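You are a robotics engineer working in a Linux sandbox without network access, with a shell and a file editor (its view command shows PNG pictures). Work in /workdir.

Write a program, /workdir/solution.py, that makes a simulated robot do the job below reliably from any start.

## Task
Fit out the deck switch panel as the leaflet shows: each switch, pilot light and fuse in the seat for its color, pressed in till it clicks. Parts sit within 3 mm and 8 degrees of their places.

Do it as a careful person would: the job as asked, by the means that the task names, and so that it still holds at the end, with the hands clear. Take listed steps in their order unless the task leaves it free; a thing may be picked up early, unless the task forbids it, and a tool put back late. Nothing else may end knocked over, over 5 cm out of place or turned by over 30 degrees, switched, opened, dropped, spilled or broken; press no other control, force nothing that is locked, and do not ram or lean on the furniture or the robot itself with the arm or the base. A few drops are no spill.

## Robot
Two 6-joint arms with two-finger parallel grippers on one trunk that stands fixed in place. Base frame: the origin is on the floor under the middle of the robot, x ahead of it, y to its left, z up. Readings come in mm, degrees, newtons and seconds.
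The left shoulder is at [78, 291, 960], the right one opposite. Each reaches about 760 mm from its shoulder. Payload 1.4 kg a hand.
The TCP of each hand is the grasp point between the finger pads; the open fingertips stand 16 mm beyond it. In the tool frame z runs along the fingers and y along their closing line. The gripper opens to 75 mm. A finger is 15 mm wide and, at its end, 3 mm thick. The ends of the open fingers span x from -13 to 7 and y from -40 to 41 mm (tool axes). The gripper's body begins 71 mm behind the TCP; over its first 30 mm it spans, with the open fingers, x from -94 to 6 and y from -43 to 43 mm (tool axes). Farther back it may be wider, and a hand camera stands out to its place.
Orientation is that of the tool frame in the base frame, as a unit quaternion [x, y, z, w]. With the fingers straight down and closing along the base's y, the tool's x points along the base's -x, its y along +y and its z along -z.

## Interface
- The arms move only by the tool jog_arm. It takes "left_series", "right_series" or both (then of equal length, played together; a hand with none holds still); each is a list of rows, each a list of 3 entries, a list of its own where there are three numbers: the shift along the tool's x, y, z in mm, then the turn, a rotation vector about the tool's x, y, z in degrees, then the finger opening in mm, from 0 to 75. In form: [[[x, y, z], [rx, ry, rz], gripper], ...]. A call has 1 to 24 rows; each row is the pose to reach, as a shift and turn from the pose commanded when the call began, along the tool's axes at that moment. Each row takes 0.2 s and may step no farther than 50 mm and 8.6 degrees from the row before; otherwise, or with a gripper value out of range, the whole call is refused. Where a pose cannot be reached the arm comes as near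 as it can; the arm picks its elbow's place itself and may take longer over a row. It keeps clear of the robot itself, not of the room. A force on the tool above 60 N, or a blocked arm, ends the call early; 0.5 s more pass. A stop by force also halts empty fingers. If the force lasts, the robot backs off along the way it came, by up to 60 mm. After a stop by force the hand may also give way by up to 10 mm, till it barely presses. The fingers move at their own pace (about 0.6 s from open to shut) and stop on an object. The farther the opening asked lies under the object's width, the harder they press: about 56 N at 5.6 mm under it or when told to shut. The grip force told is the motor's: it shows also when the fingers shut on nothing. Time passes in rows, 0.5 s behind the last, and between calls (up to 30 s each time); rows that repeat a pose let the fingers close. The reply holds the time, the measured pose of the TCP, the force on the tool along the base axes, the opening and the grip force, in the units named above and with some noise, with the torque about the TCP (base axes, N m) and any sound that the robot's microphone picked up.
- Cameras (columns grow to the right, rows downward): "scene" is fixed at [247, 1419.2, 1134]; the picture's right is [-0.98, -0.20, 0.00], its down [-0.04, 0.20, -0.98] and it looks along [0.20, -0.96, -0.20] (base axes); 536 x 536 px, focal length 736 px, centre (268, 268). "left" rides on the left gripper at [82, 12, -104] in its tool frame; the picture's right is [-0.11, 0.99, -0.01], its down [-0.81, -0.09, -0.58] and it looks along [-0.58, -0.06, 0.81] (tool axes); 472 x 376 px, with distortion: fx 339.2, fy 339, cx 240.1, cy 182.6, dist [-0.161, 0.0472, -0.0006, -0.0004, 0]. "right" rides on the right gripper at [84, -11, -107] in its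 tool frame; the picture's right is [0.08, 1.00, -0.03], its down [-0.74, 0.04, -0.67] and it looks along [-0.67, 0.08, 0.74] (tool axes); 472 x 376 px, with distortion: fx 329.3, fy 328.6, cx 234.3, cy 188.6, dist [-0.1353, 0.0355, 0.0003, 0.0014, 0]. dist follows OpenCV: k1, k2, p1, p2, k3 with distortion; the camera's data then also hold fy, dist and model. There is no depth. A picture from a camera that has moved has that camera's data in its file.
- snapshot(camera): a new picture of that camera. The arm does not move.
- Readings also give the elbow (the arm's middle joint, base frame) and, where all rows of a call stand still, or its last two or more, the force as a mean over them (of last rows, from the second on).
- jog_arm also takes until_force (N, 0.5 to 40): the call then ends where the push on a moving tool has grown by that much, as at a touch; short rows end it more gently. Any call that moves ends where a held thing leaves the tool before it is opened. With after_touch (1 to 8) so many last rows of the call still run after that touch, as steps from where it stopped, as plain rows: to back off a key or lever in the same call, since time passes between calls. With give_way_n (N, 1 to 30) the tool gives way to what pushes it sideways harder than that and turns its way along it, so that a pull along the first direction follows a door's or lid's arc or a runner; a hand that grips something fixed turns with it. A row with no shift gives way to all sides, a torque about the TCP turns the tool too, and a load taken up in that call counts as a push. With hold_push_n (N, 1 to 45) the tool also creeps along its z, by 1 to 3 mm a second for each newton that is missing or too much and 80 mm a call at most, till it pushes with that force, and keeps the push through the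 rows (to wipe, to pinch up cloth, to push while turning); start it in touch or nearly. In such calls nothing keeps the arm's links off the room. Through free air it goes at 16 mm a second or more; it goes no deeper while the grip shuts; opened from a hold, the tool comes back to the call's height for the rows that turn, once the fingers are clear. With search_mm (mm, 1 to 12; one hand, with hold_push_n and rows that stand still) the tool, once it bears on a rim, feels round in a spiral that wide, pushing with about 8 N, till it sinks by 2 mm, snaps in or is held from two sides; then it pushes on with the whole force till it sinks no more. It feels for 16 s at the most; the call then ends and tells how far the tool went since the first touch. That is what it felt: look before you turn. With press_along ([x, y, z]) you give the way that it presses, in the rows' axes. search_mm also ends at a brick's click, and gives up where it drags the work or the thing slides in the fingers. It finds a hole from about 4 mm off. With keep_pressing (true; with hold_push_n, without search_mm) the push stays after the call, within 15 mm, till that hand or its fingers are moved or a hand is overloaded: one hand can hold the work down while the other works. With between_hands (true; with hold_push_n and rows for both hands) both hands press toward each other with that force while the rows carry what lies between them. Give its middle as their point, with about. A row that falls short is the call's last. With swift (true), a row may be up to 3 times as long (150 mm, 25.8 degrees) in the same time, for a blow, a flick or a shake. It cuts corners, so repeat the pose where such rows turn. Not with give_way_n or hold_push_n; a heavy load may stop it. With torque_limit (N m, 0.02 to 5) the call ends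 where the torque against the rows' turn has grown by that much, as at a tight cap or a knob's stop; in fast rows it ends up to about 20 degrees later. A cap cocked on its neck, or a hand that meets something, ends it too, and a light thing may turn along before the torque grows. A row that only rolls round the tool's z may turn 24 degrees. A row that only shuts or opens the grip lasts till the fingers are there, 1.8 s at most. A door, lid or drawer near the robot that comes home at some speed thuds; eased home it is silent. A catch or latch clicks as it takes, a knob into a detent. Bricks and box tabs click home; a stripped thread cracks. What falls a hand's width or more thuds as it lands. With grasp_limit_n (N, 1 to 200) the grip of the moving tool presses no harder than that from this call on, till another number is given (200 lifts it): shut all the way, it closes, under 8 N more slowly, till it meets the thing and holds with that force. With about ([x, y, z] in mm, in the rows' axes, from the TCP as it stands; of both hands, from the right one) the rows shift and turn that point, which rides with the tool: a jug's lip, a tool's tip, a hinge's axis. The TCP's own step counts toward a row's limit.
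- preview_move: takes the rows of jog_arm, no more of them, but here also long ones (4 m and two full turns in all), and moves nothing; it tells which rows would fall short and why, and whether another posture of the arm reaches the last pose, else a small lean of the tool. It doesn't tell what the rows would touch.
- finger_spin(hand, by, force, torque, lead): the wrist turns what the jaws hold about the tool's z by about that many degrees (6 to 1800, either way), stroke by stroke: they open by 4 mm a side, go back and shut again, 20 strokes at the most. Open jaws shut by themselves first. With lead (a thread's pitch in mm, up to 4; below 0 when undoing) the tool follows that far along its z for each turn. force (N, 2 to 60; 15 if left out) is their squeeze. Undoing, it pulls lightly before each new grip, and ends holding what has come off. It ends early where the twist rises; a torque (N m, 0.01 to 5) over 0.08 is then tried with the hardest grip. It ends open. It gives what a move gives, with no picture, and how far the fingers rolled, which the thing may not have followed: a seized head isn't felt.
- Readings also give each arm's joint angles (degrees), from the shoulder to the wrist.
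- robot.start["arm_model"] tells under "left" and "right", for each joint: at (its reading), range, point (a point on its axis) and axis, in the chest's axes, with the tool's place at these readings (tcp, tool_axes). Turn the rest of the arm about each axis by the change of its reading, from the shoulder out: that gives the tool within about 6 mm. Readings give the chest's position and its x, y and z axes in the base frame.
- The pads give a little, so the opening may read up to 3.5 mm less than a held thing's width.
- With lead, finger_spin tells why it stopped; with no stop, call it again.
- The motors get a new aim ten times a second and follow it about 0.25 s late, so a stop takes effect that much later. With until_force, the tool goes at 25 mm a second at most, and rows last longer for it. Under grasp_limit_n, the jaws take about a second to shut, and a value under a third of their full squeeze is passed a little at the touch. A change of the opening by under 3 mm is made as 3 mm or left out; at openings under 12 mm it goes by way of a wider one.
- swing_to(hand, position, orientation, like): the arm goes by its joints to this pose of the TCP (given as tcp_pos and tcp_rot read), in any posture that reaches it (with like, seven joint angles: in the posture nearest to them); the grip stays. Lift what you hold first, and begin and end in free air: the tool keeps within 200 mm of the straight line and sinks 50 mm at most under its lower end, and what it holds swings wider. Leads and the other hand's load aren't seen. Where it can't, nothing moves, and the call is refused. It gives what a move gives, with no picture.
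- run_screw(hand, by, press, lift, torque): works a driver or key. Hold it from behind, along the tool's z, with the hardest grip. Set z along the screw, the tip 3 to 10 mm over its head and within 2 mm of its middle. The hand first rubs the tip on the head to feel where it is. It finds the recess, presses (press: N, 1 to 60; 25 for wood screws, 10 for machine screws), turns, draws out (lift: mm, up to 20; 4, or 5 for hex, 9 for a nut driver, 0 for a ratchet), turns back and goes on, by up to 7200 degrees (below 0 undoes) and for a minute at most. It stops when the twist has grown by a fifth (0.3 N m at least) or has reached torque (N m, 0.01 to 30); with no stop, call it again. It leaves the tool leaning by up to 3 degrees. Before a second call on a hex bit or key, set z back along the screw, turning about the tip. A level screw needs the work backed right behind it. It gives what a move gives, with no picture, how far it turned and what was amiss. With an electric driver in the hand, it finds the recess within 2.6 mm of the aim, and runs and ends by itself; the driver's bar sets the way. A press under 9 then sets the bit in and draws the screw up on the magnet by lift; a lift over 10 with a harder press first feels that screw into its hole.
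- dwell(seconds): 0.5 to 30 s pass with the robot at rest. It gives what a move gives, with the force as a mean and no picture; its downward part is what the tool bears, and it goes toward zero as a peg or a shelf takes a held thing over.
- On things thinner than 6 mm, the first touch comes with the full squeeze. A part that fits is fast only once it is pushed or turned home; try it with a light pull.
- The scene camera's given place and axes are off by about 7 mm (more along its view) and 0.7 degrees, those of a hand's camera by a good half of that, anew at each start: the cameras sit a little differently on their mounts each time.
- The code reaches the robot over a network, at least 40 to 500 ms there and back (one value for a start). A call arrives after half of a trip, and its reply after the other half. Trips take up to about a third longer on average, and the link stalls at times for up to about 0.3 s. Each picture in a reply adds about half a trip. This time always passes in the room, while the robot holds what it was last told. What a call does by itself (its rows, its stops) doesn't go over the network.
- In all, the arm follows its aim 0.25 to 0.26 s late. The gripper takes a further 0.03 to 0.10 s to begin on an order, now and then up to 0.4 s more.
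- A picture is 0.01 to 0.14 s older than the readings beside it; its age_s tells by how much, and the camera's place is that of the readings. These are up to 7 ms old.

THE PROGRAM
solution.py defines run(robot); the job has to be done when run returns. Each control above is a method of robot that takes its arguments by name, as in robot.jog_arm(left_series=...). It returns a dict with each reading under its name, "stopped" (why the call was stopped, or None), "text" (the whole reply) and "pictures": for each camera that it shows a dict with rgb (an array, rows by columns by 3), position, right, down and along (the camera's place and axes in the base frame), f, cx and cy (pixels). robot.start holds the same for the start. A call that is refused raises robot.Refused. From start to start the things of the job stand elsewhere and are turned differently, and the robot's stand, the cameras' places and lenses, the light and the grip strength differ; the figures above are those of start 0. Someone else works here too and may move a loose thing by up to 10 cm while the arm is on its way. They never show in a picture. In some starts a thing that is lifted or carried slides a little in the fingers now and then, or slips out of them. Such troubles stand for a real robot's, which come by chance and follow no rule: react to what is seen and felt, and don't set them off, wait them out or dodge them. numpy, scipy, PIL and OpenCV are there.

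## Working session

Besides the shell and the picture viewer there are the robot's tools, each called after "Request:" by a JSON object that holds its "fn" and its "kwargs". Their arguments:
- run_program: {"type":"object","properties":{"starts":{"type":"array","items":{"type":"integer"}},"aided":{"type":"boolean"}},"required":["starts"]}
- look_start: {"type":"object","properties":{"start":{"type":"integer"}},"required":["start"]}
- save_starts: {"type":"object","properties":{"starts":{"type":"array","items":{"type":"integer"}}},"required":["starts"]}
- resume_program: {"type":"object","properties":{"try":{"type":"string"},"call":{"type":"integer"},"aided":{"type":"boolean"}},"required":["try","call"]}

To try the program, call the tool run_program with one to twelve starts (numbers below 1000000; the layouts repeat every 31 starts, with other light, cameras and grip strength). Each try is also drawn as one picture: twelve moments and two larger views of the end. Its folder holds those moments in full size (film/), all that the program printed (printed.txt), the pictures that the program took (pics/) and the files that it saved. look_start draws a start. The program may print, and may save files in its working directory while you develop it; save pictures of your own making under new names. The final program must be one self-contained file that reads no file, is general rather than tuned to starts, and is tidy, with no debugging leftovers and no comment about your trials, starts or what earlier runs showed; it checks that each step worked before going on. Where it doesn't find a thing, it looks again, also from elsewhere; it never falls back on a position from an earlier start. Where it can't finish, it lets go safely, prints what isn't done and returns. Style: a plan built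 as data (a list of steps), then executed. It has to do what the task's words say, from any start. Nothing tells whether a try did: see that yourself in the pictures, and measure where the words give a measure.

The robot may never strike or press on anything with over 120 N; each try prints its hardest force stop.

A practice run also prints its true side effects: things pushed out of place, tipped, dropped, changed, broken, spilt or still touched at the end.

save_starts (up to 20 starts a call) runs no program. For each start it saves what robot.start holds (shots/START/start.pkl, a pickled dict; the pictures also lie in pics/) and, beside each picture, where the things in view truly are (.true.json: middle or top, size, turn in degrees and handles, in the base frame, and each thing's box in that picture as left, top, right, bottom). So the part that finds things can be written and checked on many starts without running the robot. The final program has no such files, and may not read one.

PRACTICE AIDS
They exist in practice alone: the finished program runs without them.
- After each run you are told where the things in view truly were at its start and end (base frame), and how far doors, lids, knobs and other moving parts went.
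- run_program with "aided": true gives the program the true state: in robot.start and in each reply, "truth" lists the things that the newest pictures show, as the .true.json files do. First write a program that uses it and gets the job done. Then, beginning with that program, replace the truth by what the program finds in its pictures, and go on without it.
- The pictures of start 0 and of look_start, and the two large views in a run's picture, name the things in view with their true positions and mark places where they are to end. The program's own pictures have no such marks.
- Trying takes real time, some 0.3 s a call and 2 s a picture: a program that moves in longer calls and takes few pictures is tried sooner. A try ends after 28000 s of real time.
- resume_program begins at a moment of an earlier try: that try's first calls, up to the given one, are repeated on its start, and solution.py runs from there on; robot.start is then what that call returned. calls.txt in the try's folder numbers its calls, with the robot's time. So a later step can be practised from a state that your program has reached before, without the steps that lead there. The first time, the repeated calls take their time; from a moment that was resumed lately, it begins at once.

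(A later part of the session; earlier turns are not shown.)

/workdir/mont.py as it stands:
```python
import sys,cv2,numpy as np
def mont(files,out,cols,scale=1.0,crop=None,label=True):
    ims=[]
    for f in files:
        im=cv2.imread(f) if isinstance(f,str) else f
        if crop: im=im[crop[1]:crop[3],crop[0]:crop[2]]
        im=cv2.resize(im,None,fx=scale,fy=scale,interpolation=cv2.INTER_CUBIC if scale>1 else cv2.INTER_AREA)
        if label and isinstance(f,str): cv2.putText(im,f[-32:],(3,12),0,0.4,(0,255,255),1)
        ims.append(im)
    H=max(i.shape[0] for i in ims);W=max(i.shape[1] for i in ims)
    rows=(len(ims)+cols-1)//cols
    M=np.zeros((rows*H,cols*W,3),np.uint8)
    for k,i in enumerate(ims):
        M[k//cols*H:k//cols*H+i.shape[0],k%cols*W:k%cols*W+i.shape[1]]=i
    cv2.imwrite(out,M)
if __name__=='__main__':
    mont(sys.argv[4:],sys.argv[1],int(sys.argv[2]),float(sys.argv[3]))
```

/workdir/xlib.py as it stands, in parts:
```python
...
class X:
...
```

```bash
cd /workdir; ls runs/004_start1 runs/004_start1/pics; cut -c1-260 runs/004_start1/printed.txt; python3 mont.py v/a.png 4 1 runs/004_start1/pics/*png
```

```text
runs/004_start1:
calls.txt
film
film.png
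log.pkl
pics
printed.txt
solution.py

runs/004_start1/pics:
000_left.json
000_left.png
000_right.json
000_right.png
000_scene.json
000_scene.png
003_left.json
003_left.png
007_left.json
007_left.png
010_left.json
010_left.png
014_left.json
014_left.png
017_left.json
017_left.png
021_left.json
021_left.png
025_left.json
025_left.png
029_left.json
029_left.png
033_left.json
033_left.png
036_left.json
036_left.png
040_left.json
040_left.png
045_right.json
045_right.png
048_right.json
048_right.png
052_right.json
052_right.png
055_right.json
055_right.png
059_right.json
059_right.png
063_right.json
063_right.png
066_right.json
066_right.png
070_right.json
070_right.png
071_scene.json
071_scene.png
/workdir/runs/004_start1 ['.link', 'solution.py', 'printed.txt', 'pics'] ['Refused', '__class__', '__copy__', '__deepcopy__', '__delattr__', '__dict__', '__dir__', '__doc__', '__eq__', '__firstlineno__', '__format__', '__ge__', '__getattr__', '__getattribute__
left go [380 100 930] err [-18.3  -2.3   6.4] [ 0.01 -3.07  0.11] F [-2.6, 1.1, -1.1] q [28.1, 40.4, 0.0, 62.9, 87.2, 84.4, 27.6] None [] 1.1
left go [380 100 930] err [-16.4  -2.4   4.3] [ 0.01 -2.94  0.11] F [-2.1, 0.9, -1.1] q [28.0, 41.0, 0.0, 62.4, 87.3, 84.4, 27.5] None [] 0.6
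t: 2.7
left_tcp_pos: [363.6, 97.6, 934.3]
left_tcp_rot: [-0.001, 0.994, 0.0, -0.105]
left_contact_force: [-2.1, 0.9, -1.1]
left_moment: [-0.01, -0.05, 0.0]
left_gripper_width: 74.9
left_finger_force: 0.0
left_joint angles: [28.0, 41.0, 0.0, 62.4, 87.3, 84.4, 27.5]
left_elbow: [231.1, 209.1, 1159.0]
left hand out of reach, approached as far as the arm can: row 1 (row 1: joint 4 at its end (1 is at the shoulder); short by 17.0 mm and 3.0 degrees)
right_tcp_pos: [258.3, -471.9, 1006.1]
right_tcp_rot: [0.0, 1.0, -0.006, 0.001]
right_contact_force: [0.6, 0.0, 0.1]
right_moment: [-0.01, -0.05, 0.0]
right_gripper_width: 74.9
right_finger_force: 0.1
right_joint angles: [-35.1, 5.2, 0.0, 93.2, 81.1, 90.5, -35.0]
right_elbow: [96.0, -325.0, 1222.9]
left joints allow a turn about the tool's z of: [10.0, -90.0]
chest position: [-0.1, 0.0, 960.0]
chest axes: [[1.0, 0.0, 0.0], [0.0, 1.0, 0.0], [0.0, 0.0, 1.0]]
taken dict_keys(['stopped', 'text', 'taken', 'truth', 'pictures']) 0.8125615119934082
left go [450 100 900] err [-84.2  -2.1  32.9] [ -0.31 -12.48   0.19] F [-0.1, 0.3, -0.8] q [27.6, 41.8, 0.0, 61.5, 87.6, 84.0, 27.2] None [] 0.7
left go [450 100 900] err [-83.3  -1.9  30.9] [ -0.2  -12.26   0.16] F [-2.6, 0.6, -1.0] q [27.5, 42.2, 0.0, 61.4, 87.6, 84.0, 27.1] None [] 0.6
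left go [480 130 850] err [-93.  -24.6  64. ] [-0.42 -2.03  0.29] F [-3.6, 0.4, -1.2] q [25.4, 47.0, 0.0, 57.0, 87.5, 84.0, 25.0] None [] 0.8
left go [480 130 850] err [-84.9 -21.9  57. ] [-0.54 -2.03  0.3 ] F [-3.9, 2.7, -1.5] q [24.6, 49.1, 0.0, 55.0, 87.5, 84.1, 24.2] None [] 0.6
left go [480 120 830] err [-1.5 -1.2 -0.1] [-0.46  0.8  -0.11] F [-3.8, 0.3, 0.0] q [21.1, 59.8, 0.0, 49.2, 71.6, 89.2, 21.1] None [] 1.2
left go [480 120 830] err [ 2.   0.1 -5.3] [ 0.   -0.23  0.  ] F [-2.6, 0.9, 0.6] q [21.2, 59.8, 0.0, 50.3, 69.8, 90.1, 21.1] None [] 0.8
left go [430  60 860] err [-2.3  2.2 -7.8] [0.91 1.18 0.57] F [-0.6, 0.4, -0.8] q [32.6, 55.1, 0.0, 53.1, 73.2, 90.2, 3.2] None [] 1.4
left go [430  60 860] err [1.5 0.1 1.4] [-0.09 -0.33 -0.02] F [2.8, -0.5, 0.5] q [32.7, 53.8, 0.0, 53.2, 72.7, 90.2, 2.7] None [] 0.8
left go [520 150 830] err [ 0.8 -2.3  3.1] [-0.45  0.05 -0.98] F [1.8, -0.6, 0.0] q [18.1, 49.2, 0.0, 67.3, 49.0, 93.9, 16.7] None [] 1.3
left go [520 150 830] err [ 0.4 -0.1  0.2] [ 0.11 -0.06  0.01] F [2.4, -1.5, -0.4] q [18.1, 49.1, 0.0, 68.1, 48.4, 94.7, 17.5] None [] 1.1
left go [500 150 850] err [ 4.3 -1.3  5. ] [-0.89 -1.86  1.3 ] F [1.1, -0.5, -0.6] q [23.7, 51.7, 0.0, 58.4, 67.9, 90.0, -65.1] None [] 2.3
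left go [500 150 850] err [-2.9  2.2  3.8] [ 0.16  0.49 -0.32] F [-2.4, 1.3, 0.1] q [23.7, 52.3, 0.0, 57.8, 70.5, 90.0, -66.6] None [] 0.9
left go [500 150 850] err [-2.3 -2.9 -9.9] [ 0.55  1.11 -1.33] F [4.7, -0.6, -0.1] q [14.2, 52.8, 0.0, 59.9, 68.4, 90.3, 72.8] None [] 3.3
left go [500 150 850] err [0.9 1.  0.1] [ 0.21 -0.14  0.1 ] F [1.8, -0.7, -1.3] q [13.5, 51.2, 0.0, 60.5, 68.2, 90.2, 73.7] None [] 1.0
left go [480 300 950] err [-2.4  1.   1.9] [-0.05 -0.04  0.92] F [0.3, 0.7, 0.4] q [-0.1, 23.3, 0.0, 82.6, 54.0, 90.2, 0.7] None [] 1.6
left go [480 300 950] err [-2.3  0.3  2.1] [ 0.05 -0.04  0.36] F [-0.4, 0.2, 0.1] q [0.0, 23.4, 0.0, 82.6, 54.0, 90.2, 0.3] None [] 0.7
left go [520 280 900] err [ 3.6 -1.2  8. ] [-0.24 -0.96 -0.89] F [-0.5, -0.4, 0.3] q [2.7, 25.4, 0.0, 92.5, 31.1, 90.7, 1.7] None [] 1.0
left go [520 280 900] err [ 0.5 -0.3  0.4] [-0.22 -0.27 -0.06] F [-0.4, -0.1, 0.8] q [2.7, 25.8, 0.0, 93.5, 30.5, 91.2, 2.3] None [] 0.7
left go [430 330 830] err [-3.5 -0.8 -2.8] [0.46 0.11 0.34] F [-2.5, 0.2, 0.9] q [-3.9, 37.7, 0.0, 89.9, 52.6, 90.5, -3.5] None [] 1.3
left go [430 330 830] err [-0.1  0.  -0.6] [0.23 0.23 0.11] F [-1.4, -0.3, 0.0] q [-4.1, 38.2, 0.0, 88.4, 53.6, 90.2, -4.0] None [] 0.9
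left go [300 380 950] err [ 4.2  2.9 -2.5] [0.23 0.46 0.34] F [1.9, 0.1, 0.9] q [-15.9, 7.0, 0.0, 104.7, 68.8, 90.3, -15.6] None [] 1.5
right go [ 420 -240  920] err [-38.1 -56.3  19.1] [-0.32 -5.99  0.17] F [-2.5, -0.6, -1.1] q [0.6, 34.9, 0.0, 72.3, 86.8, 90.1, 0.6] None [] 1.4
right go [ 420 -240  920] err [-36.6 -52.3  16.7] [-0.32 -5.75  0.17] F [-1.2, 0.4, -0.5] q [1.2, 35.5, 0.0, 71.9, 86.8, 90.0, 1.1] None [] 0.8
right go [ 480 -240  850] err [12.4  0.7 -2.5] [ 0.33 -2.89 -0.14] F [-1.4, -0.3, -0.6] q [6.9, 63.9, 0.0, 38.9, 84.2, 88.9, 6.9] None [] 1.3
right go [ 480 -240  850] err [ -2.4  -0.4 -11.9] [-0.01  0.55 -0.11] F [2.6, 0.3, -1.0] q [6.9, 63.6, 0.0, 42.6, 84.3, 88.8, 6.8] None [] 0.7
right go [ 520 -240  830] err [-12.4   0.3   5.9] [ 0.25  4.04 -0.21] F [3.1, 0.4, 0.4] q [7.2, 50.3, 0.0, 64.7, 59.1, 90.6, 7.3] None [] 1.0
right go [ 520 -240  830] err [-0.6  0.2 -1.5] [ 0.12  0.36 -0.1 ] F [3.0, 0.1, 0.3] q [7.2, 49.7, 0.0, 67.3, 53.5, 91.2, 7.2] None [] 0.9
right go [ 420 -240  820] err [-0.9 -0.7  0. ] [-0.92 -0.34  0.46] F [2.3, 0.1, -0.1] q [8.8, 37.2, 0.0, 92.3, 50.3, 90.9, 8.4] None [] 1.1
right go [ 420 -240  820] err [-1.7 -0.1  0.3] [-0.46  0.    0.23] F [-1.8, 0.7, -1.2] q [8.7, 37.3, 0.0, 92.3, 50.5, 90.4, 8.5] None [] 0.7
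right go [ 500 -240  840] err [ 3.9 -0.4  8.4] [ 0.89 -1.22 -0.97] F [-3.0, -0.8, -0.5] q [12.9, 44.6, 0.0, 72.6, 61.4, 89.4, -76.1] None [] 2.3
right go [ 500 -240  840] err [3.5 0.8 5.5] [ 0.65 -0.81 -0.16] F [0.4, 0.0, 0.8] q [13.1, 45.0, 0.0, 72.6, 61.4, 89.5, -76.8] None [] 1.0
right go [430 -50 900] err [ 44.7 -92.7 -37.8] [ 5.45 -9.   45.89] F [-4.6, -2.4, -1.1] q [23.2, 61.8, 0.0, 39.0, 84.3, 90.5, -23.0] None [] 1.5
right go [430 -50 900] err [ 42.2 -89.6 -37.9] [ 5.59 -8.94 44.25] F [3.2, 1.2, -0.1] q [23.4, 61.7, 0.0, 39.2, 84.2, 90.2, -21.2] None [] 0.6
right go [460 -50 840] err [-13.3  -4.2   1.4] [-1.26  3.44 -0.11] F [-2.3, -1.8, 0.8] q [29.5, 64.6, 0.0, 37.9, 81.1, 89.4, 29.7] None [] 1.5
right go [460 -50 840] err [-4.2 -0.2 -5.9] [-0.46  1.15 -0.23] F [-0.4, -1.9, -1.1] q [29.5, 64.6, 0.0, 39.1, 77.5, 89.9, 29.7] None [] 0.7
right go [460 -50 840] err [ 2.8 -1.4 -2.6] [-0.18 -0.37 -0.41] F [3.2, 1.5, -0.4] q [34.1, 65.1, 0.0, 37.2, 77.5, 90.3, -25.5] None [] 1.6
right go [460 -50 840] err [ 0.4 -1.  -1.2] [-0.26 -0.02  0.  ] F [3.9, 2.4, 0.5] q [34.3, 64.7, 0.0, 37.6, 77.7, 90.3, -25.7] None [] 1.0
{'stopped': None, 'text': 'right hand would fall short: row 1 (row 1: joint 4 at its end (1 is at the shoulder); short by 336.0 mm and 0.0 degrees; no clear posture reaches the last pose from here)', 'right hand would fall short': 'row 1 (row 1: joint 4 at its
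```

View /workdir/v/a.png

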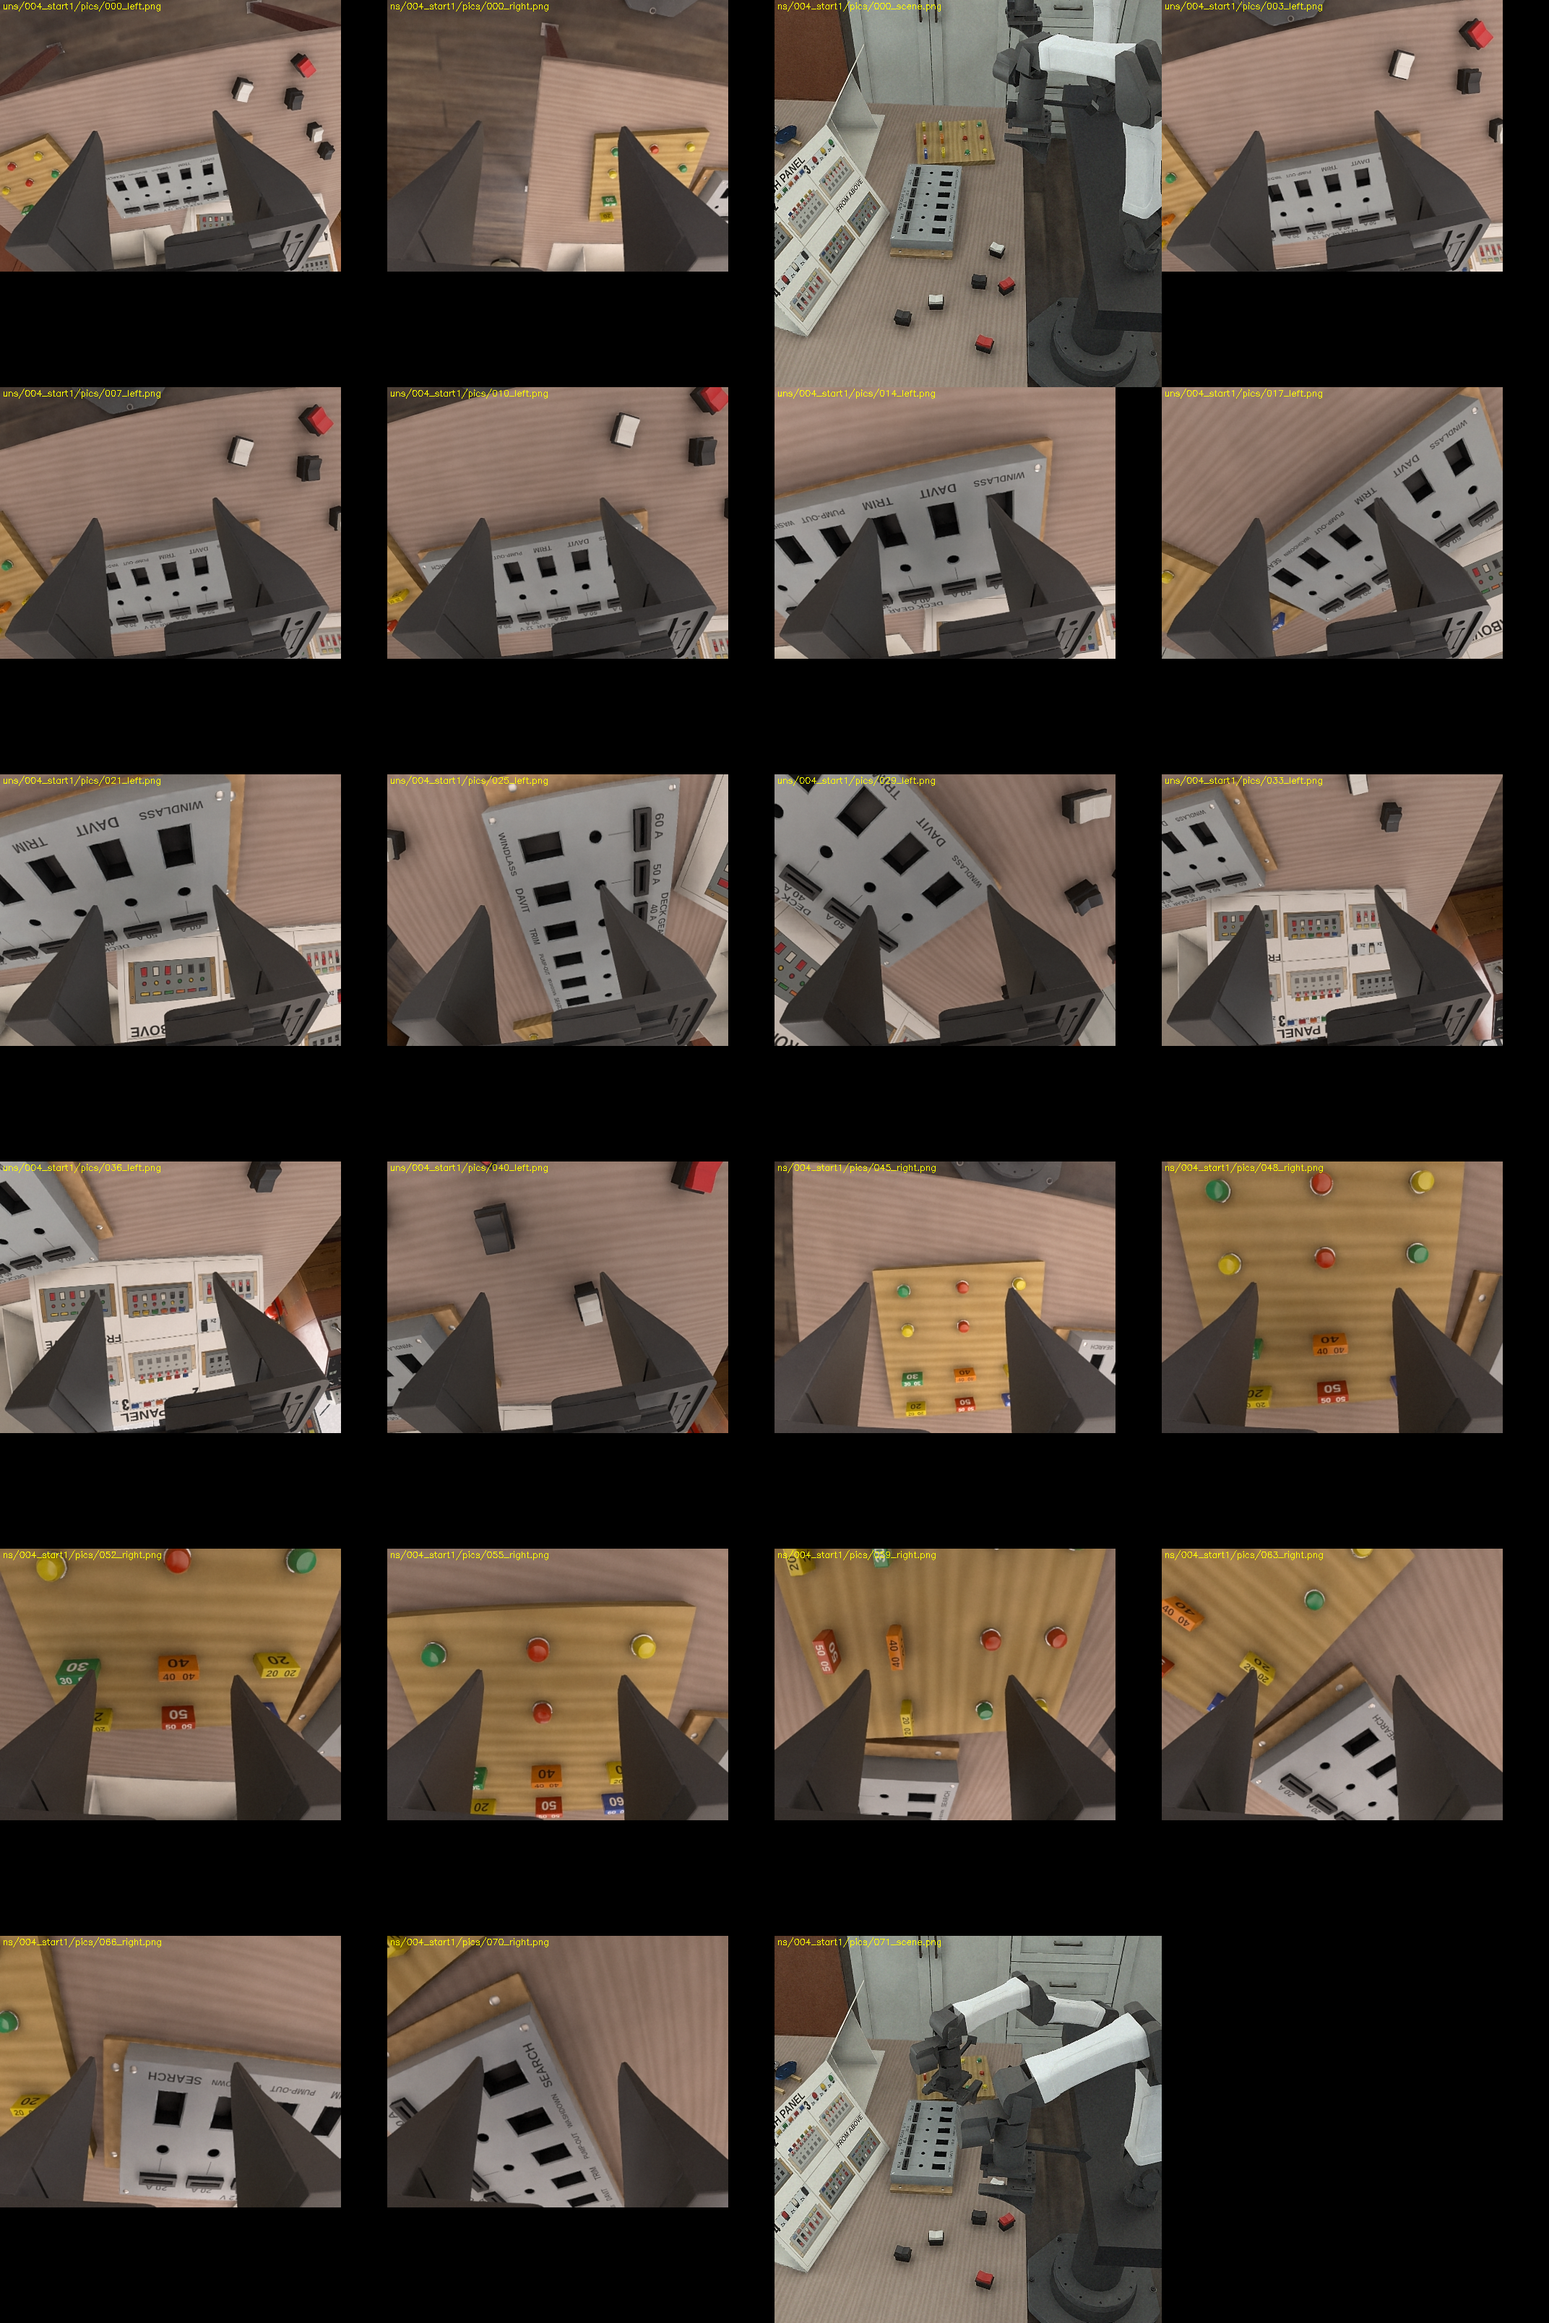

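```bash
cd /workdir; python3 -c "
from mont import *
d='runs/004_start1/pics/'
def c(f,b,k): 
    return cv2.resize(cv2.imread(d+f)[b[1]:b[3],b[0]:b[2]][::-1,::-1],None,fx=k,fy=k,interpolation=cv2.INTER_CUBIC)
mont([c('025_left.png',(120,0,370,190),3.2),c('021_left.png',(110,30,360,220),3.2),c('052_right.png',(200,0,450,190),3.2),c('021_left.png',(150,235,310,355),5)],'v/a.png',2)
"
```

```text
(no output)
```

View /workdir/v/a.png

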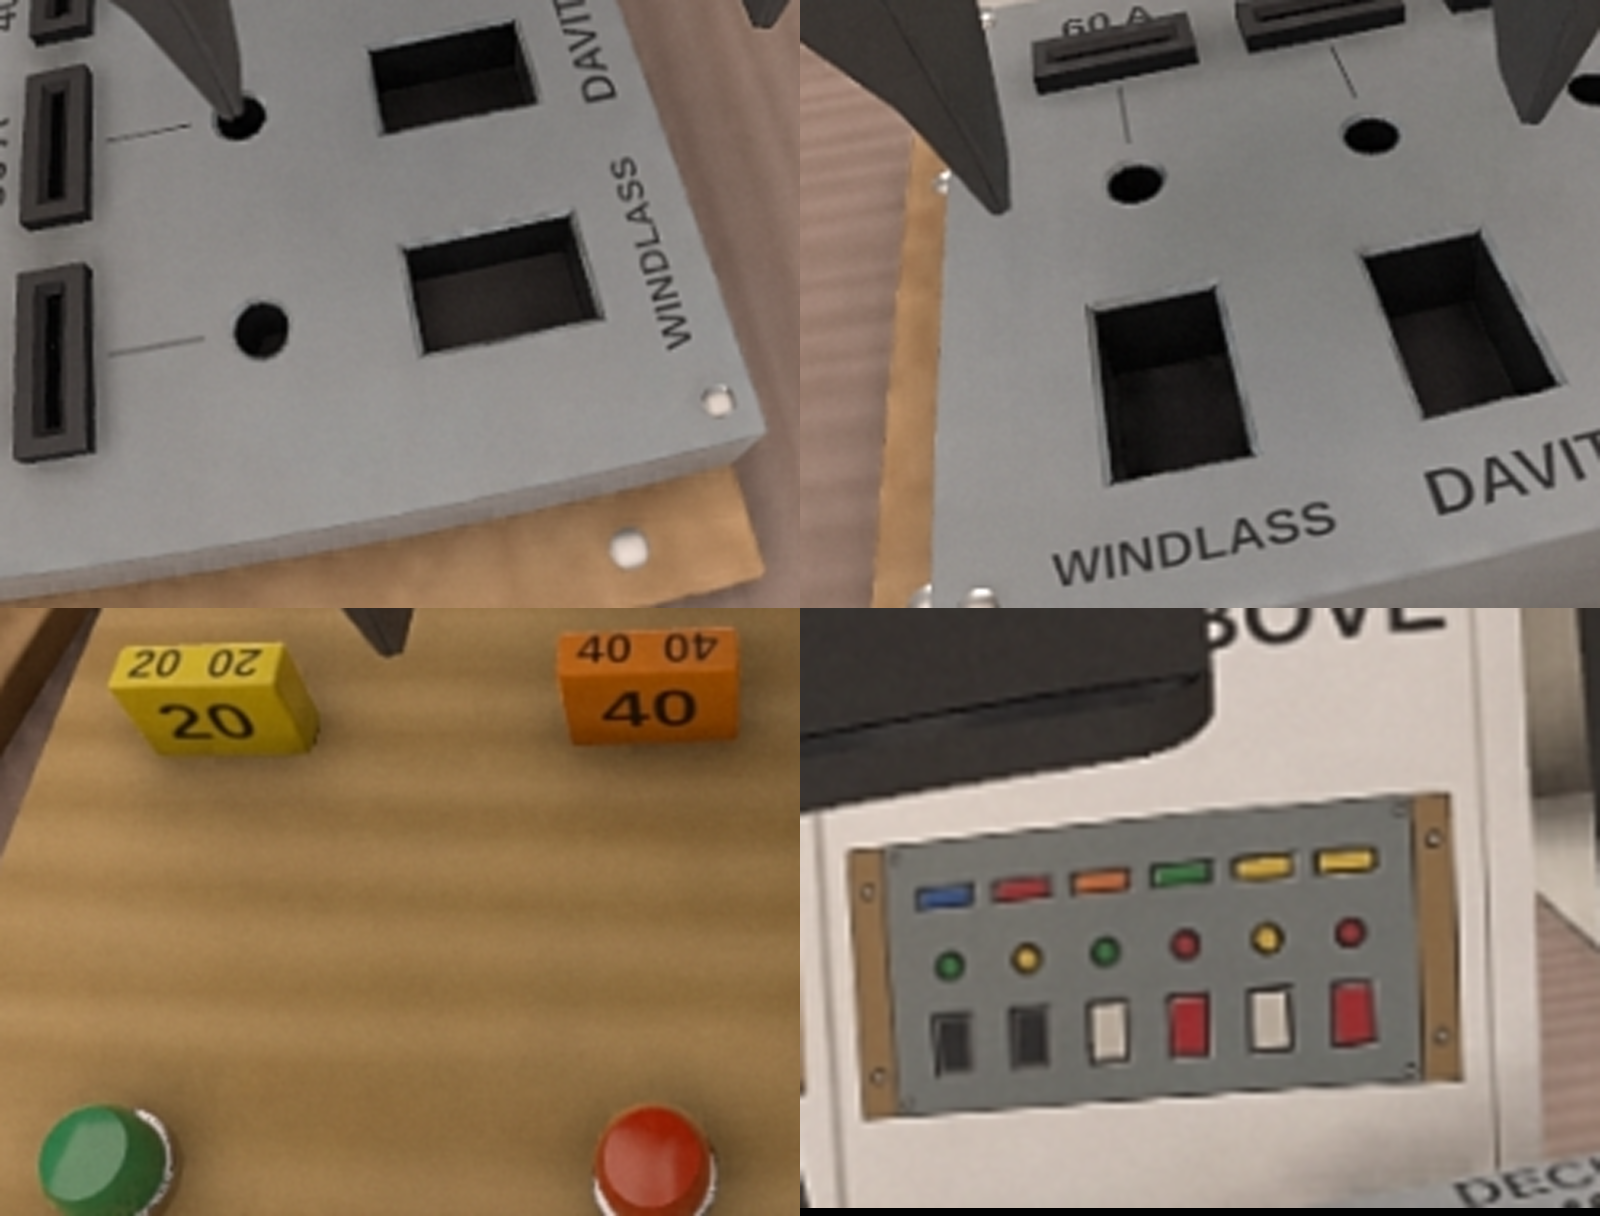

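```bash
cd /workdir; cat > kin.py <<'E'
import numpy as np
from scipy.spatial.transform import Rotation as Rot
def Rz(a): c,s=np.cos(a),np.sin(a); return np.array([[c,-s,0],[s,c,0],[0,0,1.]])
def Ry(a): c,s=np.cos(a),np.sin(a); return np.array([[c,0,s],[0,1.,0],[-s,0,c]])
def Rx(a): c,s=np.cos(a),np.sin(a); return np.array([[1.,0,0],[0,c,-s],[0,s,c]])
class Kin:
    def __init__(s,m,chest=(0,0,960)):
        k=[0,1,3,4,5,6]
        s.at=np.radians(m['at'])[k]; s.rng=np.radians(m['range'])[k]
        s.pt=np.array(m['point'])[k]+chest; s.ax=np.array(m['axis'])[k]; s.ax/=np.linalg.norm(s.ax,axis=1)[:,None]
        s.tcp=np.array(m['tcp'])+chest; s.R=Rot.from_matrix(np.array(m['tool_axes']).T).as_matrix()
    def fk(s,q,full=False):
        R=np.eye(3);t=np.zeros(3);P=[];A=[]
        for i in range(6):
            P.append(R@s.pt[i]+t);A.append(R@s.ax[i])
            Q=Rot.from_rotvec(s.ax[i]*(q[i]-s.at[i])).as_matrix()
            t=t+R@(s.pt[i]-Q@s.pt[i]);R=R@Q
        if full: return R@s.tcp+t,R@s.R,np.array(P),np.array(A)
        return R@s.tcp+t,R@s.R
def qof(r,h): return np.radians(r[h+'_joint angles'])[[0,1,3,4,5,6]]
def fk2(q,h):
    sg=1 if h=='right' else -1
    B=Rz(sg*q[0]); p=np.array([60,-300*sg,960.])+B@[20,0,0]
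    p=p+B@Ry(q[1])@[0,0,264]; p=p+B@Ry(q[1]+q[2])@[-60,0,245]
    R=B@Ry(q[1]+q[2]+q[3]); p=p+R@[0,0,74]
    R=R@Rx(sg*(q[4]-np.pi/2))@Rz(sg*q[5])
    return p+R@[44,0,166.4],R
E
python3 - <<'E'
from kin import *
import pickle
np.set_printoptions(precision=2,suppress=True,linewidth=200)
L=pickle.load(open('runs/004_start1/log.pkl','rb'))
st=L[0][2]
for h in ['left','right']:
    K=Kin(st['arm_model'][h],st['chest position'])
    for n,k,r in L[::4]:
        if h+'_tcp_pos' in r and (h+'_series' in k or n=='start'):
            q=qof(r,h);Rm=Rot.from_quat(r[h+'_tcp_rot']).as_matrix()
            o=[]
            for p,R in (K.fk(q),fk2(q,h)): o+=[p-r[h+'_tcp_pos'],Rot.from_matrix(R@Rm.T).as_rotvec(degrees=True)]
            print(h,*o,r['chest position'])
E
```

```text
left [-0.41  0.03 -0.3 ] [-0.02 -0.    0.06] [-0.27 -0.   -0.33] [-0.03 -0.01  0.06] [-0.1, 0.0, 960.0]
left [ 0.11 -0.08  0.28] [ 0.05 -0.09  0.05] [ 0.23 -0.09  0.23] [ 0.05 -0.09  0.05] [-0.1, 0.0, 960.0]
left [-0.04 -0.09 -0.34] [ 0.01  0.02 -0.03] [ 0.07 -0.1  -0.38] [ 0.    0.01 -0.03] [-0.1, 0.0, 960.0]
left [0.03 0.27 0.03] [-0.06 -0.04  0.01] [0.16 0.27 0.03] [-0.06 -0.04  0.01] [-0.1, 0.0, 960.0]
left [-0.19  0.02 -0.39] [0.08 0.07 0.02] [-0.04  0.04 -0.41] [0.08 0.06 0.02] [-0.1, 0.0, 960.0]
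left [-0.27  0.06  0.13] [-0.05 -0.04  0.01] [-0.13  0.07  0.15] [-0.05 -0.04  0.01] [-0.1, 0.0, 960.0]
left [-0.26  0.15 -0.05] [-0.04 -0.01 -0.02] [-0.12  0.17 -0.07] [-0.04 -0.02 -0.01] [-0.1, 0.0, 960.0]
right [ 0.08 -0.    0.  ] [-0.01 -0.01  0.01] [ 0.19  0.02 -0.1 ] [-0.01 -0.01  0.01] [-0.1, 0.0, 960.0]
right [-0.13 -0.1   0.06] [ 0.06 -0.05 -0.02] [-0.07 -0.08 -0.05] [ 0.06 -0.05 -0.02] [-0.1, 0.0, 960.0]
right [0.13 0.16 0.21] [ 0.06  0.01 -0.06] [0.17 0.18 0.11] [ 0.06  0.01 -0.06] [-0.1, 0.0, 960.0]
right [-0.05 -0.11  0.04] [ 0.07 -0.05  0.07] [ 0.03 -0.08 -0.07] [ 0.07 -0.05  0.07] [-0.1, 0.0, 960.0]
right [-0.31  0.02 -0.13] [0.05 0.03 0.01] [-0.23  0.03 -0.25] [0.05 0.04 0.01] [-0.1, 0.0, 960.0]
```

```bash
cd /workdir; cat > camu.py <<'E'
import numpy as np,cv2,json
from scipy.spatial.transform import Rotation as Rot
class Cam:
    def __init__(s,p):
        s.rgb=p.get('rgb'); s.p=np.array(p['position'],float)
        s.R=Rot.from_matrix(np.array([p['right'],p['down'],p['along']]).T).as_matrix()
        s.K=np.array([[p['f'],0,p['cx']],[0,p.get('fy',p['f']),p['cy']],[0,0,1.]]); s.d=np.array(p.get('dist',np.zeros(5)),float)
    def pc(s,X):
        z=np.maximum(X[...,2],1e-3);x=X[...,0]/z;y=X[...,1]/z;r=np.minimum(x*x+y*y,2.0);k1,k2,p1,p2,k3=s.d
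        g=1+k1*r+k2*r*r
        return np.stack([s.K[0,0]*(x*g+2*p1*x*y+p2*(r+2*x*x))+s.K[0,2],s.K[1,1]*(y*g+p1*(r+2*y*y)+2*p2*x*y)+s.K[1,2]],-1)
    def proj(s,X): return s.pc((np.asarray(X)-s.p)@s.R)
    def rays(s,uv):
        n=cv2.undistortPointsIter(np.array(uv,float).reshape(-1,1,2),s.K,s.d,None,None,(3,30,1e-6)).reshape(-1,2)
        return np.c_[n,np.ones(len(n))]
    def hit(s,uv,z):
        d=s.rays(uv)@s.R.T; return s.p+d*((z-s.p[2])/d[:,2])[:,None]
    def rect(s,x0,x1,y0,y1,z,k):
        xs=np.arange(x1,x0,-1/k);ys=np.arange(y1,y0,-1/k);X,Y=np.meshgrid(xs,ys,indexing='ij')
        uv=s.proj(np.stack([X,Y,X*0+z],-1)).astype(np.float32)
        return cv2.remap(s.rgb,uv[...,0],uv[...,1],cv2.INTER_CUBIC)
def load(f):
    p=json.load(open(f[:-4]+'.json'));p['rgb']=cv2.imread(f)[...,::-1].copy();return Cam(p)
E
python3 - <<'E'
from camu import *
from scipy.optimize import least_squares
np.set_printoptions(precision=2,suppress=True,linewidth=200)
d='runs/004_start1/pics/'
def un(pts,b,k,off=(0,0)): 
    p=(np.array(pts,float)-off+.5)/k-.5; return np.c_[b[2]-1-p[:,0],b[3]-1-p[:,1]]
c1=load(d+'025_left.png');c2=load(d+'021_left.png')
# sw0 far-left, far-right, near-right, near-left; sw1 same; light0, light1
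u1=un([(424,354),(404,249),(572,214),(599,320),(385,134),(370,52),(515,22),(533,104),(261,330),(240,118)],(120,0,370,190),3.2)
u2=un([(1094,311),(1216,291),(1254,454),(1111,484),(1365,259),(1479,235),(1558,383),(1424,418),(1135,185),(1370,136)],(110,30,360,220),3.2,(800,0))
def model(g):
    L,W,lx=g;P=[]
    for y in (0,-42): P+=[(L/2,y+W/2,0),(L/2,y-W/2,0),(-L/2,y-W/2,0),(-L/2,y+W/2,0)]
    return np.array(P+[(lx,0,0),(lx,-42,0)])
def res(v):
    M=model(v[:3]);return np.concatenate([(c.pc(Rot.from_rotvec(w[:3]).apply(M)+w[3:])-u).ravel() for c,u,w in((c1,u1,v[3:9]),(c2,u2,v[9:]))])
v0=[30,20,40]
for c in(c1,c2): v0+=list(Rot.from_matrix(c.R.T).as_rotvec())+list(c.R.T@(np.array([480,160,790])-c.p))
r=least_squares(res,v0);print(r.x[:3],np.abs(r.fun).max())
ims=[]
for c,w in((c1,r.x[3:9]),(c2,r.x[9:])):
    Q=Rot.from_rotvec(w[:3]).as_matrix()
    print(c.p+c.R@w[3:],Rot.from_matrix(c.R@Q).as_rotvec(degrees=True))
    c.R=Q.T;c.p=-Q.T@w[3:]
    ims.append(c.rect(-50,120,-110,60,0,5)[...,::-1])
cv2.imwrite('v/a.png',np.hstack(ims))
E
```

```text
[29.01 18.87 41.07] 1.2841748834043472
[501.   180.8  797.33] [1.36 0.7  1.48]
[494.   168.84 792.41] [-0.24  0.84  2.02]
```

View /workdir/v/a.png

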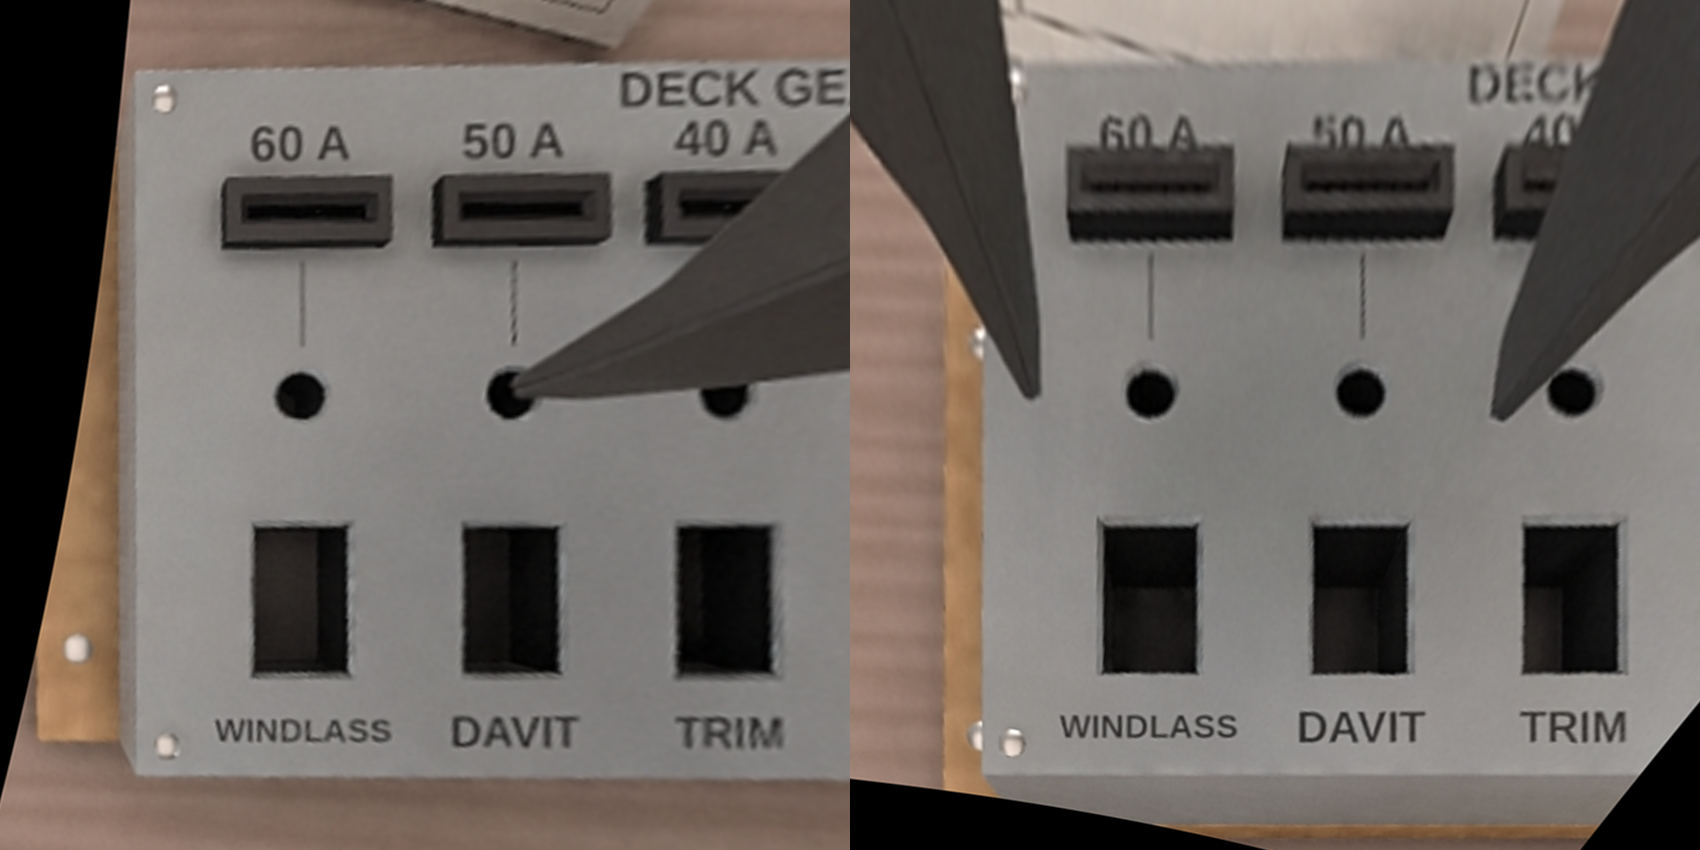

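```bash
cd /workdir; cat > stats.py <<'E'
from camu import *
import pickle,glob
np.set_printoptions(precision=0,suppress=True,linewidth=200)
def templ(yaw,s,k):
    n=int(200*k);g=(np.arange(2*n+1)-n)/k
    X,Y=np.meshgrid(-g[n//3:-n//3],-g,indexing='ij');c,sn=np.cos(yaw),np.sin(yaw)
    x=(c*X+sn*Y)/s+41;y=(-sn*X+c*Y)/s
    m=(x>-33)&(x<104)&(abs(y)<136);yy=(y%42)-21;inn=abs(y)<126
    d=inn&(((abs(x)<14.7)&(abs(yy)<9.7))|(np.hypot(x-41,yy)<5)|((abs(x-77)<6.5)&(abs(yy)<16.2)))
    T=np.where(d,-1.,0.);T[m]-=T[m].mean();return (T/np.abs(T).sum()).astype(np.float32),X[0,0],Y[0,0]
out={}
for s in range(31):
  best=(-9,)
  for ss in [x for x in (s,s+31,s+62,s+93) if glob.glob(f'shots/{x}')]:
    d=pickle.load(open(f'shots/{ss}/start.pkl','rb'));th=json.load(open(f'shots/{ss}/pics/000_scene.true.json'))['things']
    sw=[t for t in th if t['name']=='rocker switch'];zt=sw[0]['foot_top_z'][0]
    sc=np.mean([sum(t['size']) for t in sw])/89.
    c=Cam(d['pictures']['scene']);k=.5
    g=np.log(cv2.cvtColor(c.rect(330,780,-300,400,zt+42*sc,k),cv2.COLOR_RGB2GRAY).astype(np.float32)+20)
    for yaw in range(-24,25,2):
        T,x0,y0=templ(np.radians(yaw),sc,k);M=cv2.matchTemplate(g,T,cv2.TM_CCORR);_,v,_,l=cv2.minMaxLoc(M)
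        if v>best[0]: best=(v,780-l[1]/k-x0,400-l[0]/k-y0,yaw)
  fu=[t for t in th if t['name']=='fuse'];li=[t for t in th if t['name']=='pilot light']
  a=np.radians(np.median([(t['yaw']%180)-90 for t in fu]));Rm=np.array([[np.cos(a),-np.sin(a)],[np.sin(a),np.cos(a)]])
  def grid(ts):
    P=np.array([t['centre'][:2] for t in ts])@Rm;lo,hi=P.min(0),P.max(0)
    return np.array([(x,y) for x in(lo[0],hi[0]) for y in np.linspace(lo[1],hi[1],3)])@Rm.T,lo,hi
  F,fl,fh=grid(fu);Li,ll,lh=grid(li);S=np.array([t['centre'][:2]+[t['yaw']%180-90] for t in sw])
  out[s]=dict(panel=best[1:],sc=sc,zt=zt,F=F,L=Li,S=S,a=np.degrees(a))
  print(s,'sc%.2f'%sc,zt,'%.2f'%best[0],np.array(best[1:]),'tray yaw %.0f'%np.degrees(a),'rows',np.array([lh[0],fl[0],fh[0]])-ll[0],(fh-fl)[1].round(),'Fd',np.sort(np.hypot(*(F-[60,-300]).T))[-3:],'Ld',np.sort(np.hypot(*(Li-[60,-300]).T))[[0,-1]],'Sd',np.sort(np.hypot(*(S[:,:2]-[60,300]).T))[[0,-2,-1]],'minsep',min(np.hypot(*(S[i,:2]-S[j,:2])) for i in range(len(S)) for j in range(i)).round())
pickle.dump(out,open('layouts.pkl','wb'))
E
python3 stats.py
```

```text
0 sc1.15 744.0 0.60 [548. 156.   6.] tray yaw 10 rows [ 60. 140. 200.] 161.0 Fd [520. 525. 527.] Ld [320. 390.] Sd [320. 490. 508.] minsep 67.0
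1 sc1.00 748.0 0.53 [554. 100.  -2.] tray yaw 9 rows [ 52. 122. 173.] 141.0 Fd [531. 535. 537.] Ld [358. 417.] Sd [278. 436. 510.] minsep 63.0
2 sc1.03 746.0 0.34 [552. 196.   4.] tray yaw 6 rows [ 54. 127. 180.] 145.0 Fd [530. 530. 541.] Ld [350. 418.] Sd [297. 489. 511.] minsep 72.0
3 sc1.15 741.0 0.47 [544.  46.  -2.] tray yaw -8 rows [ 60. 139. 198.] 160.0 Fd [492. 498. 517.] Ld [294. 388.] Sd [308. 545. 597.] minsep 68.0
4 sc1.13 743.0 0.58 [588.  26.  -6.] tray yaw -25 rows [ 69. 138. 206.] 159.0 Fd [511. 533. 565.] Ld [315. 453.] Sd [354. 565. 609.] minsep 62.0
5 sc1.01 744.0 0.49 [540.  58.   0.] tray yaw 30 rows [ 53. 124. 176.] 143.0 Fd [506. 519. 551.] Ld [329. 448.] Sd [275. 546. 562.] minsep 78.0
6 sc1.02 739.0 0.23 [556.  90.   0.] tray yaw 8 rows [ 53. 123. 177.] 144.0 Fd [525. 529. 532.] Ld [349. 410.] Sd [329. 459. 474.] minsep 57.0
7 sc1.03 741.0 0.54 [552.  58.  -6.] tray yaw 1 rows [ 55. 127. 182.] 146.0 Fd [478. 481. 485.] Ld [296. 361.] Sd [326. 531. 550.] minsep 87.0
8 sc1.03 735.0 0.45 [560. 116.   4.] tray yaw 12 rows [ 54. 127. 181.] 146.0 Fd [632. 632. 641.] Ld [451. 516.] Sd [290. 490. 496.] minsep 60.0
9 sc1.07 732.0 0.45 [548. 106.   6.] tray yaw 0 rows [ 56. 131. 186.] 150.0 Fd [523. 524. 536.] Ld [337. 411.] Sd [305. 532. 611.] minsep 108.0
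10 sc1.01 734.0 0.15 [598. -94.  -6.] tray yaw -11 rows [ 53. 124. 177.] 144.0 Fd [452. 459. 476.] Ld [275. 360.] Sd [367. 573. 576.] minsep 62.0
11 sc1.03 735.0 0.53 [546.  88.   0.] tray yaw 30 rows [ 54. 126. 180.] 146.0 Fd [577. 596. 625.] Ld [402. 514.] Sd [293. 463. 582.] minsep 81.0
12 sc1.16 743.0 0.43 [566. 124.   8.] tray yaw -4 rows [ 60. 140. 201.] 162.0 Fd [595. 607. 629.] Ld [396. 499.] Sd [270. 497. 573.] minsep 76.0
13 sc1.10 741.0 0.37 [576. 134.   4.] tray yaw 2 rows [ 56. 133. 189.] 153.0 Fd [551. 554. 567.] Ld [361. 439.] Sd [317. 495. 622.] minsep 78.0
14 sc1.13 736.0 0.52 [534. 110.   4.] tray yaw -3 rows [ 59. 138. 198.] 159.0 Fd [547. 557. 577.] Ld [350. 448.] Sd [267. 538. 565.] minsep 77.0
15 sc1.03 748.0 0.41 [584.  18.  -4.] tray yaw -27 rows [ 55. 127. 182.] 146.0 Fd [490. 507. 537.] Ld [311. 430.] Sd [410. 571. 589.] minsep 80.0
16 sc1.12 744.0 0.41 [578.   4.  -6.] tray yaw -2 rows [ 59. 136. 194.] 157.0 Fd [515. 520. 522.] Ld [321. 389.] Sd [394. 540. 548.] minsep 55.0
17 sc1.00 739.0 0.39 [554.  74.   0.] tray yaw 25 rows [ 52. 121. 173.] 140.0 Fd [525. 543. 569.] Ld [356. 462.] Sd [331. 522. 554.] minsep 82.0
18 sc1.07 745.0 0.47 [590.  30.  -4.] tray yaw -4 rows [ 56. 130. 185.] 151.0 Fd [501. 506. 507.] Ld [316. 380.] Sd [327. 505. 581.] minsep 67.0
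19 sc1.07 738.0 0.48 [594.  26.  -4.] tray yaw 19 rows [ 55. 129. 184.] 148.0 Fd [516. 531. 557.] Ld [334. 442.] Sd [349. 634. 641.] minsep 91.0
20 sc1.03 748.0 0.45 [558. 110.   4.] tray yaw 1 rows [ 55. 126. 181.] 147.0 Fd [532. 538. 554.] Ld [351. 435.] Sd [327. 512. 553.] minsep 72.0
21 sc1.10 747.0 0.31 [554.  28.  -6.] tray yaw -5 rows [ 57. 134. 192.] 155.0 Fd [532. 532. 544.] Ld [341. 413.] Sd [331. 529. 592.] minsep 74.0
22 sc1.07 737.0 0.46 [510.  90.   0.] tray yaw -2 rows [ 56. 131. 187.] 151.0 Fd [568. 571. 584.] Ld [381. 458.] Sd [279. 516. 608.] minsep 64.0
23 sc1.07 743.0 0.51 [590.  36.  -4.] tray yaw 13 rows [ 55. 129. 183.] 149.0 Fd [488. 494. 511.] Ld [305. 391.] Sd [387. 592. 620.] minsep 75.0
24 sc1.12 732.0 0.39 [546. 122.   4.] tray yaw 3 rows [ 58. 137. 196.] 158.0 Fd [637. 638. 646.] Ld [441. 510.] Sd [270. 520. 528.] minsep 60.0
25 sc1.10 746.0 0.25 [594.  60.  -6.] tray yaw -6 rows [ 58. 135. 192.] 156.0 Fd [493. 497. 500.] Ld [301. 369.] Sd [358. 542. 607.] minsep 67.0
26 sc1.07 747.0 0.43 [572.  64.  -2.] tray yaw 22 rows [ 56. 131. 188.] 152.0 Fd [524. 538. 562.] Ld [338. 443.] Sd [327. 586. 593.] minsep 66.0
27 sc1.03 746.0 0.54 [574.  88.  -2.] tray yaw -5 rows [ 54. 126. 180.] 146.0 Fd [473. 480. 497.] Ld [293. 379.] Sd [351. 613. 634.] minsep 60.0
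28 sc1.15 730.0 0.12 [562.   8.  -8.] tray yaw 15 rows [ 61. 139. 200.] 161.0 Fd [555. 570. 595.] Ld [357. 468.] Sd [338. 452. 455.] minsep 63.0
29 sc1.13 737.0 0.25 [560. 132.   4.] tray yaw 9 rows [ 59. 138. 197.] 160.0 Fd [562. 566. 570.] Ld [365. 434.] Sd [318. 548. 583.] minsep 70.0
30 sc1.07 735.0 0.41 [542. 104.   2.] tray yaw 10 rows [ 55. 130. 185.] 151.0 Fd [557. 558. 565.] Ld [372. 438.] Sd [310. 414. 539.] minsep 82.0
```

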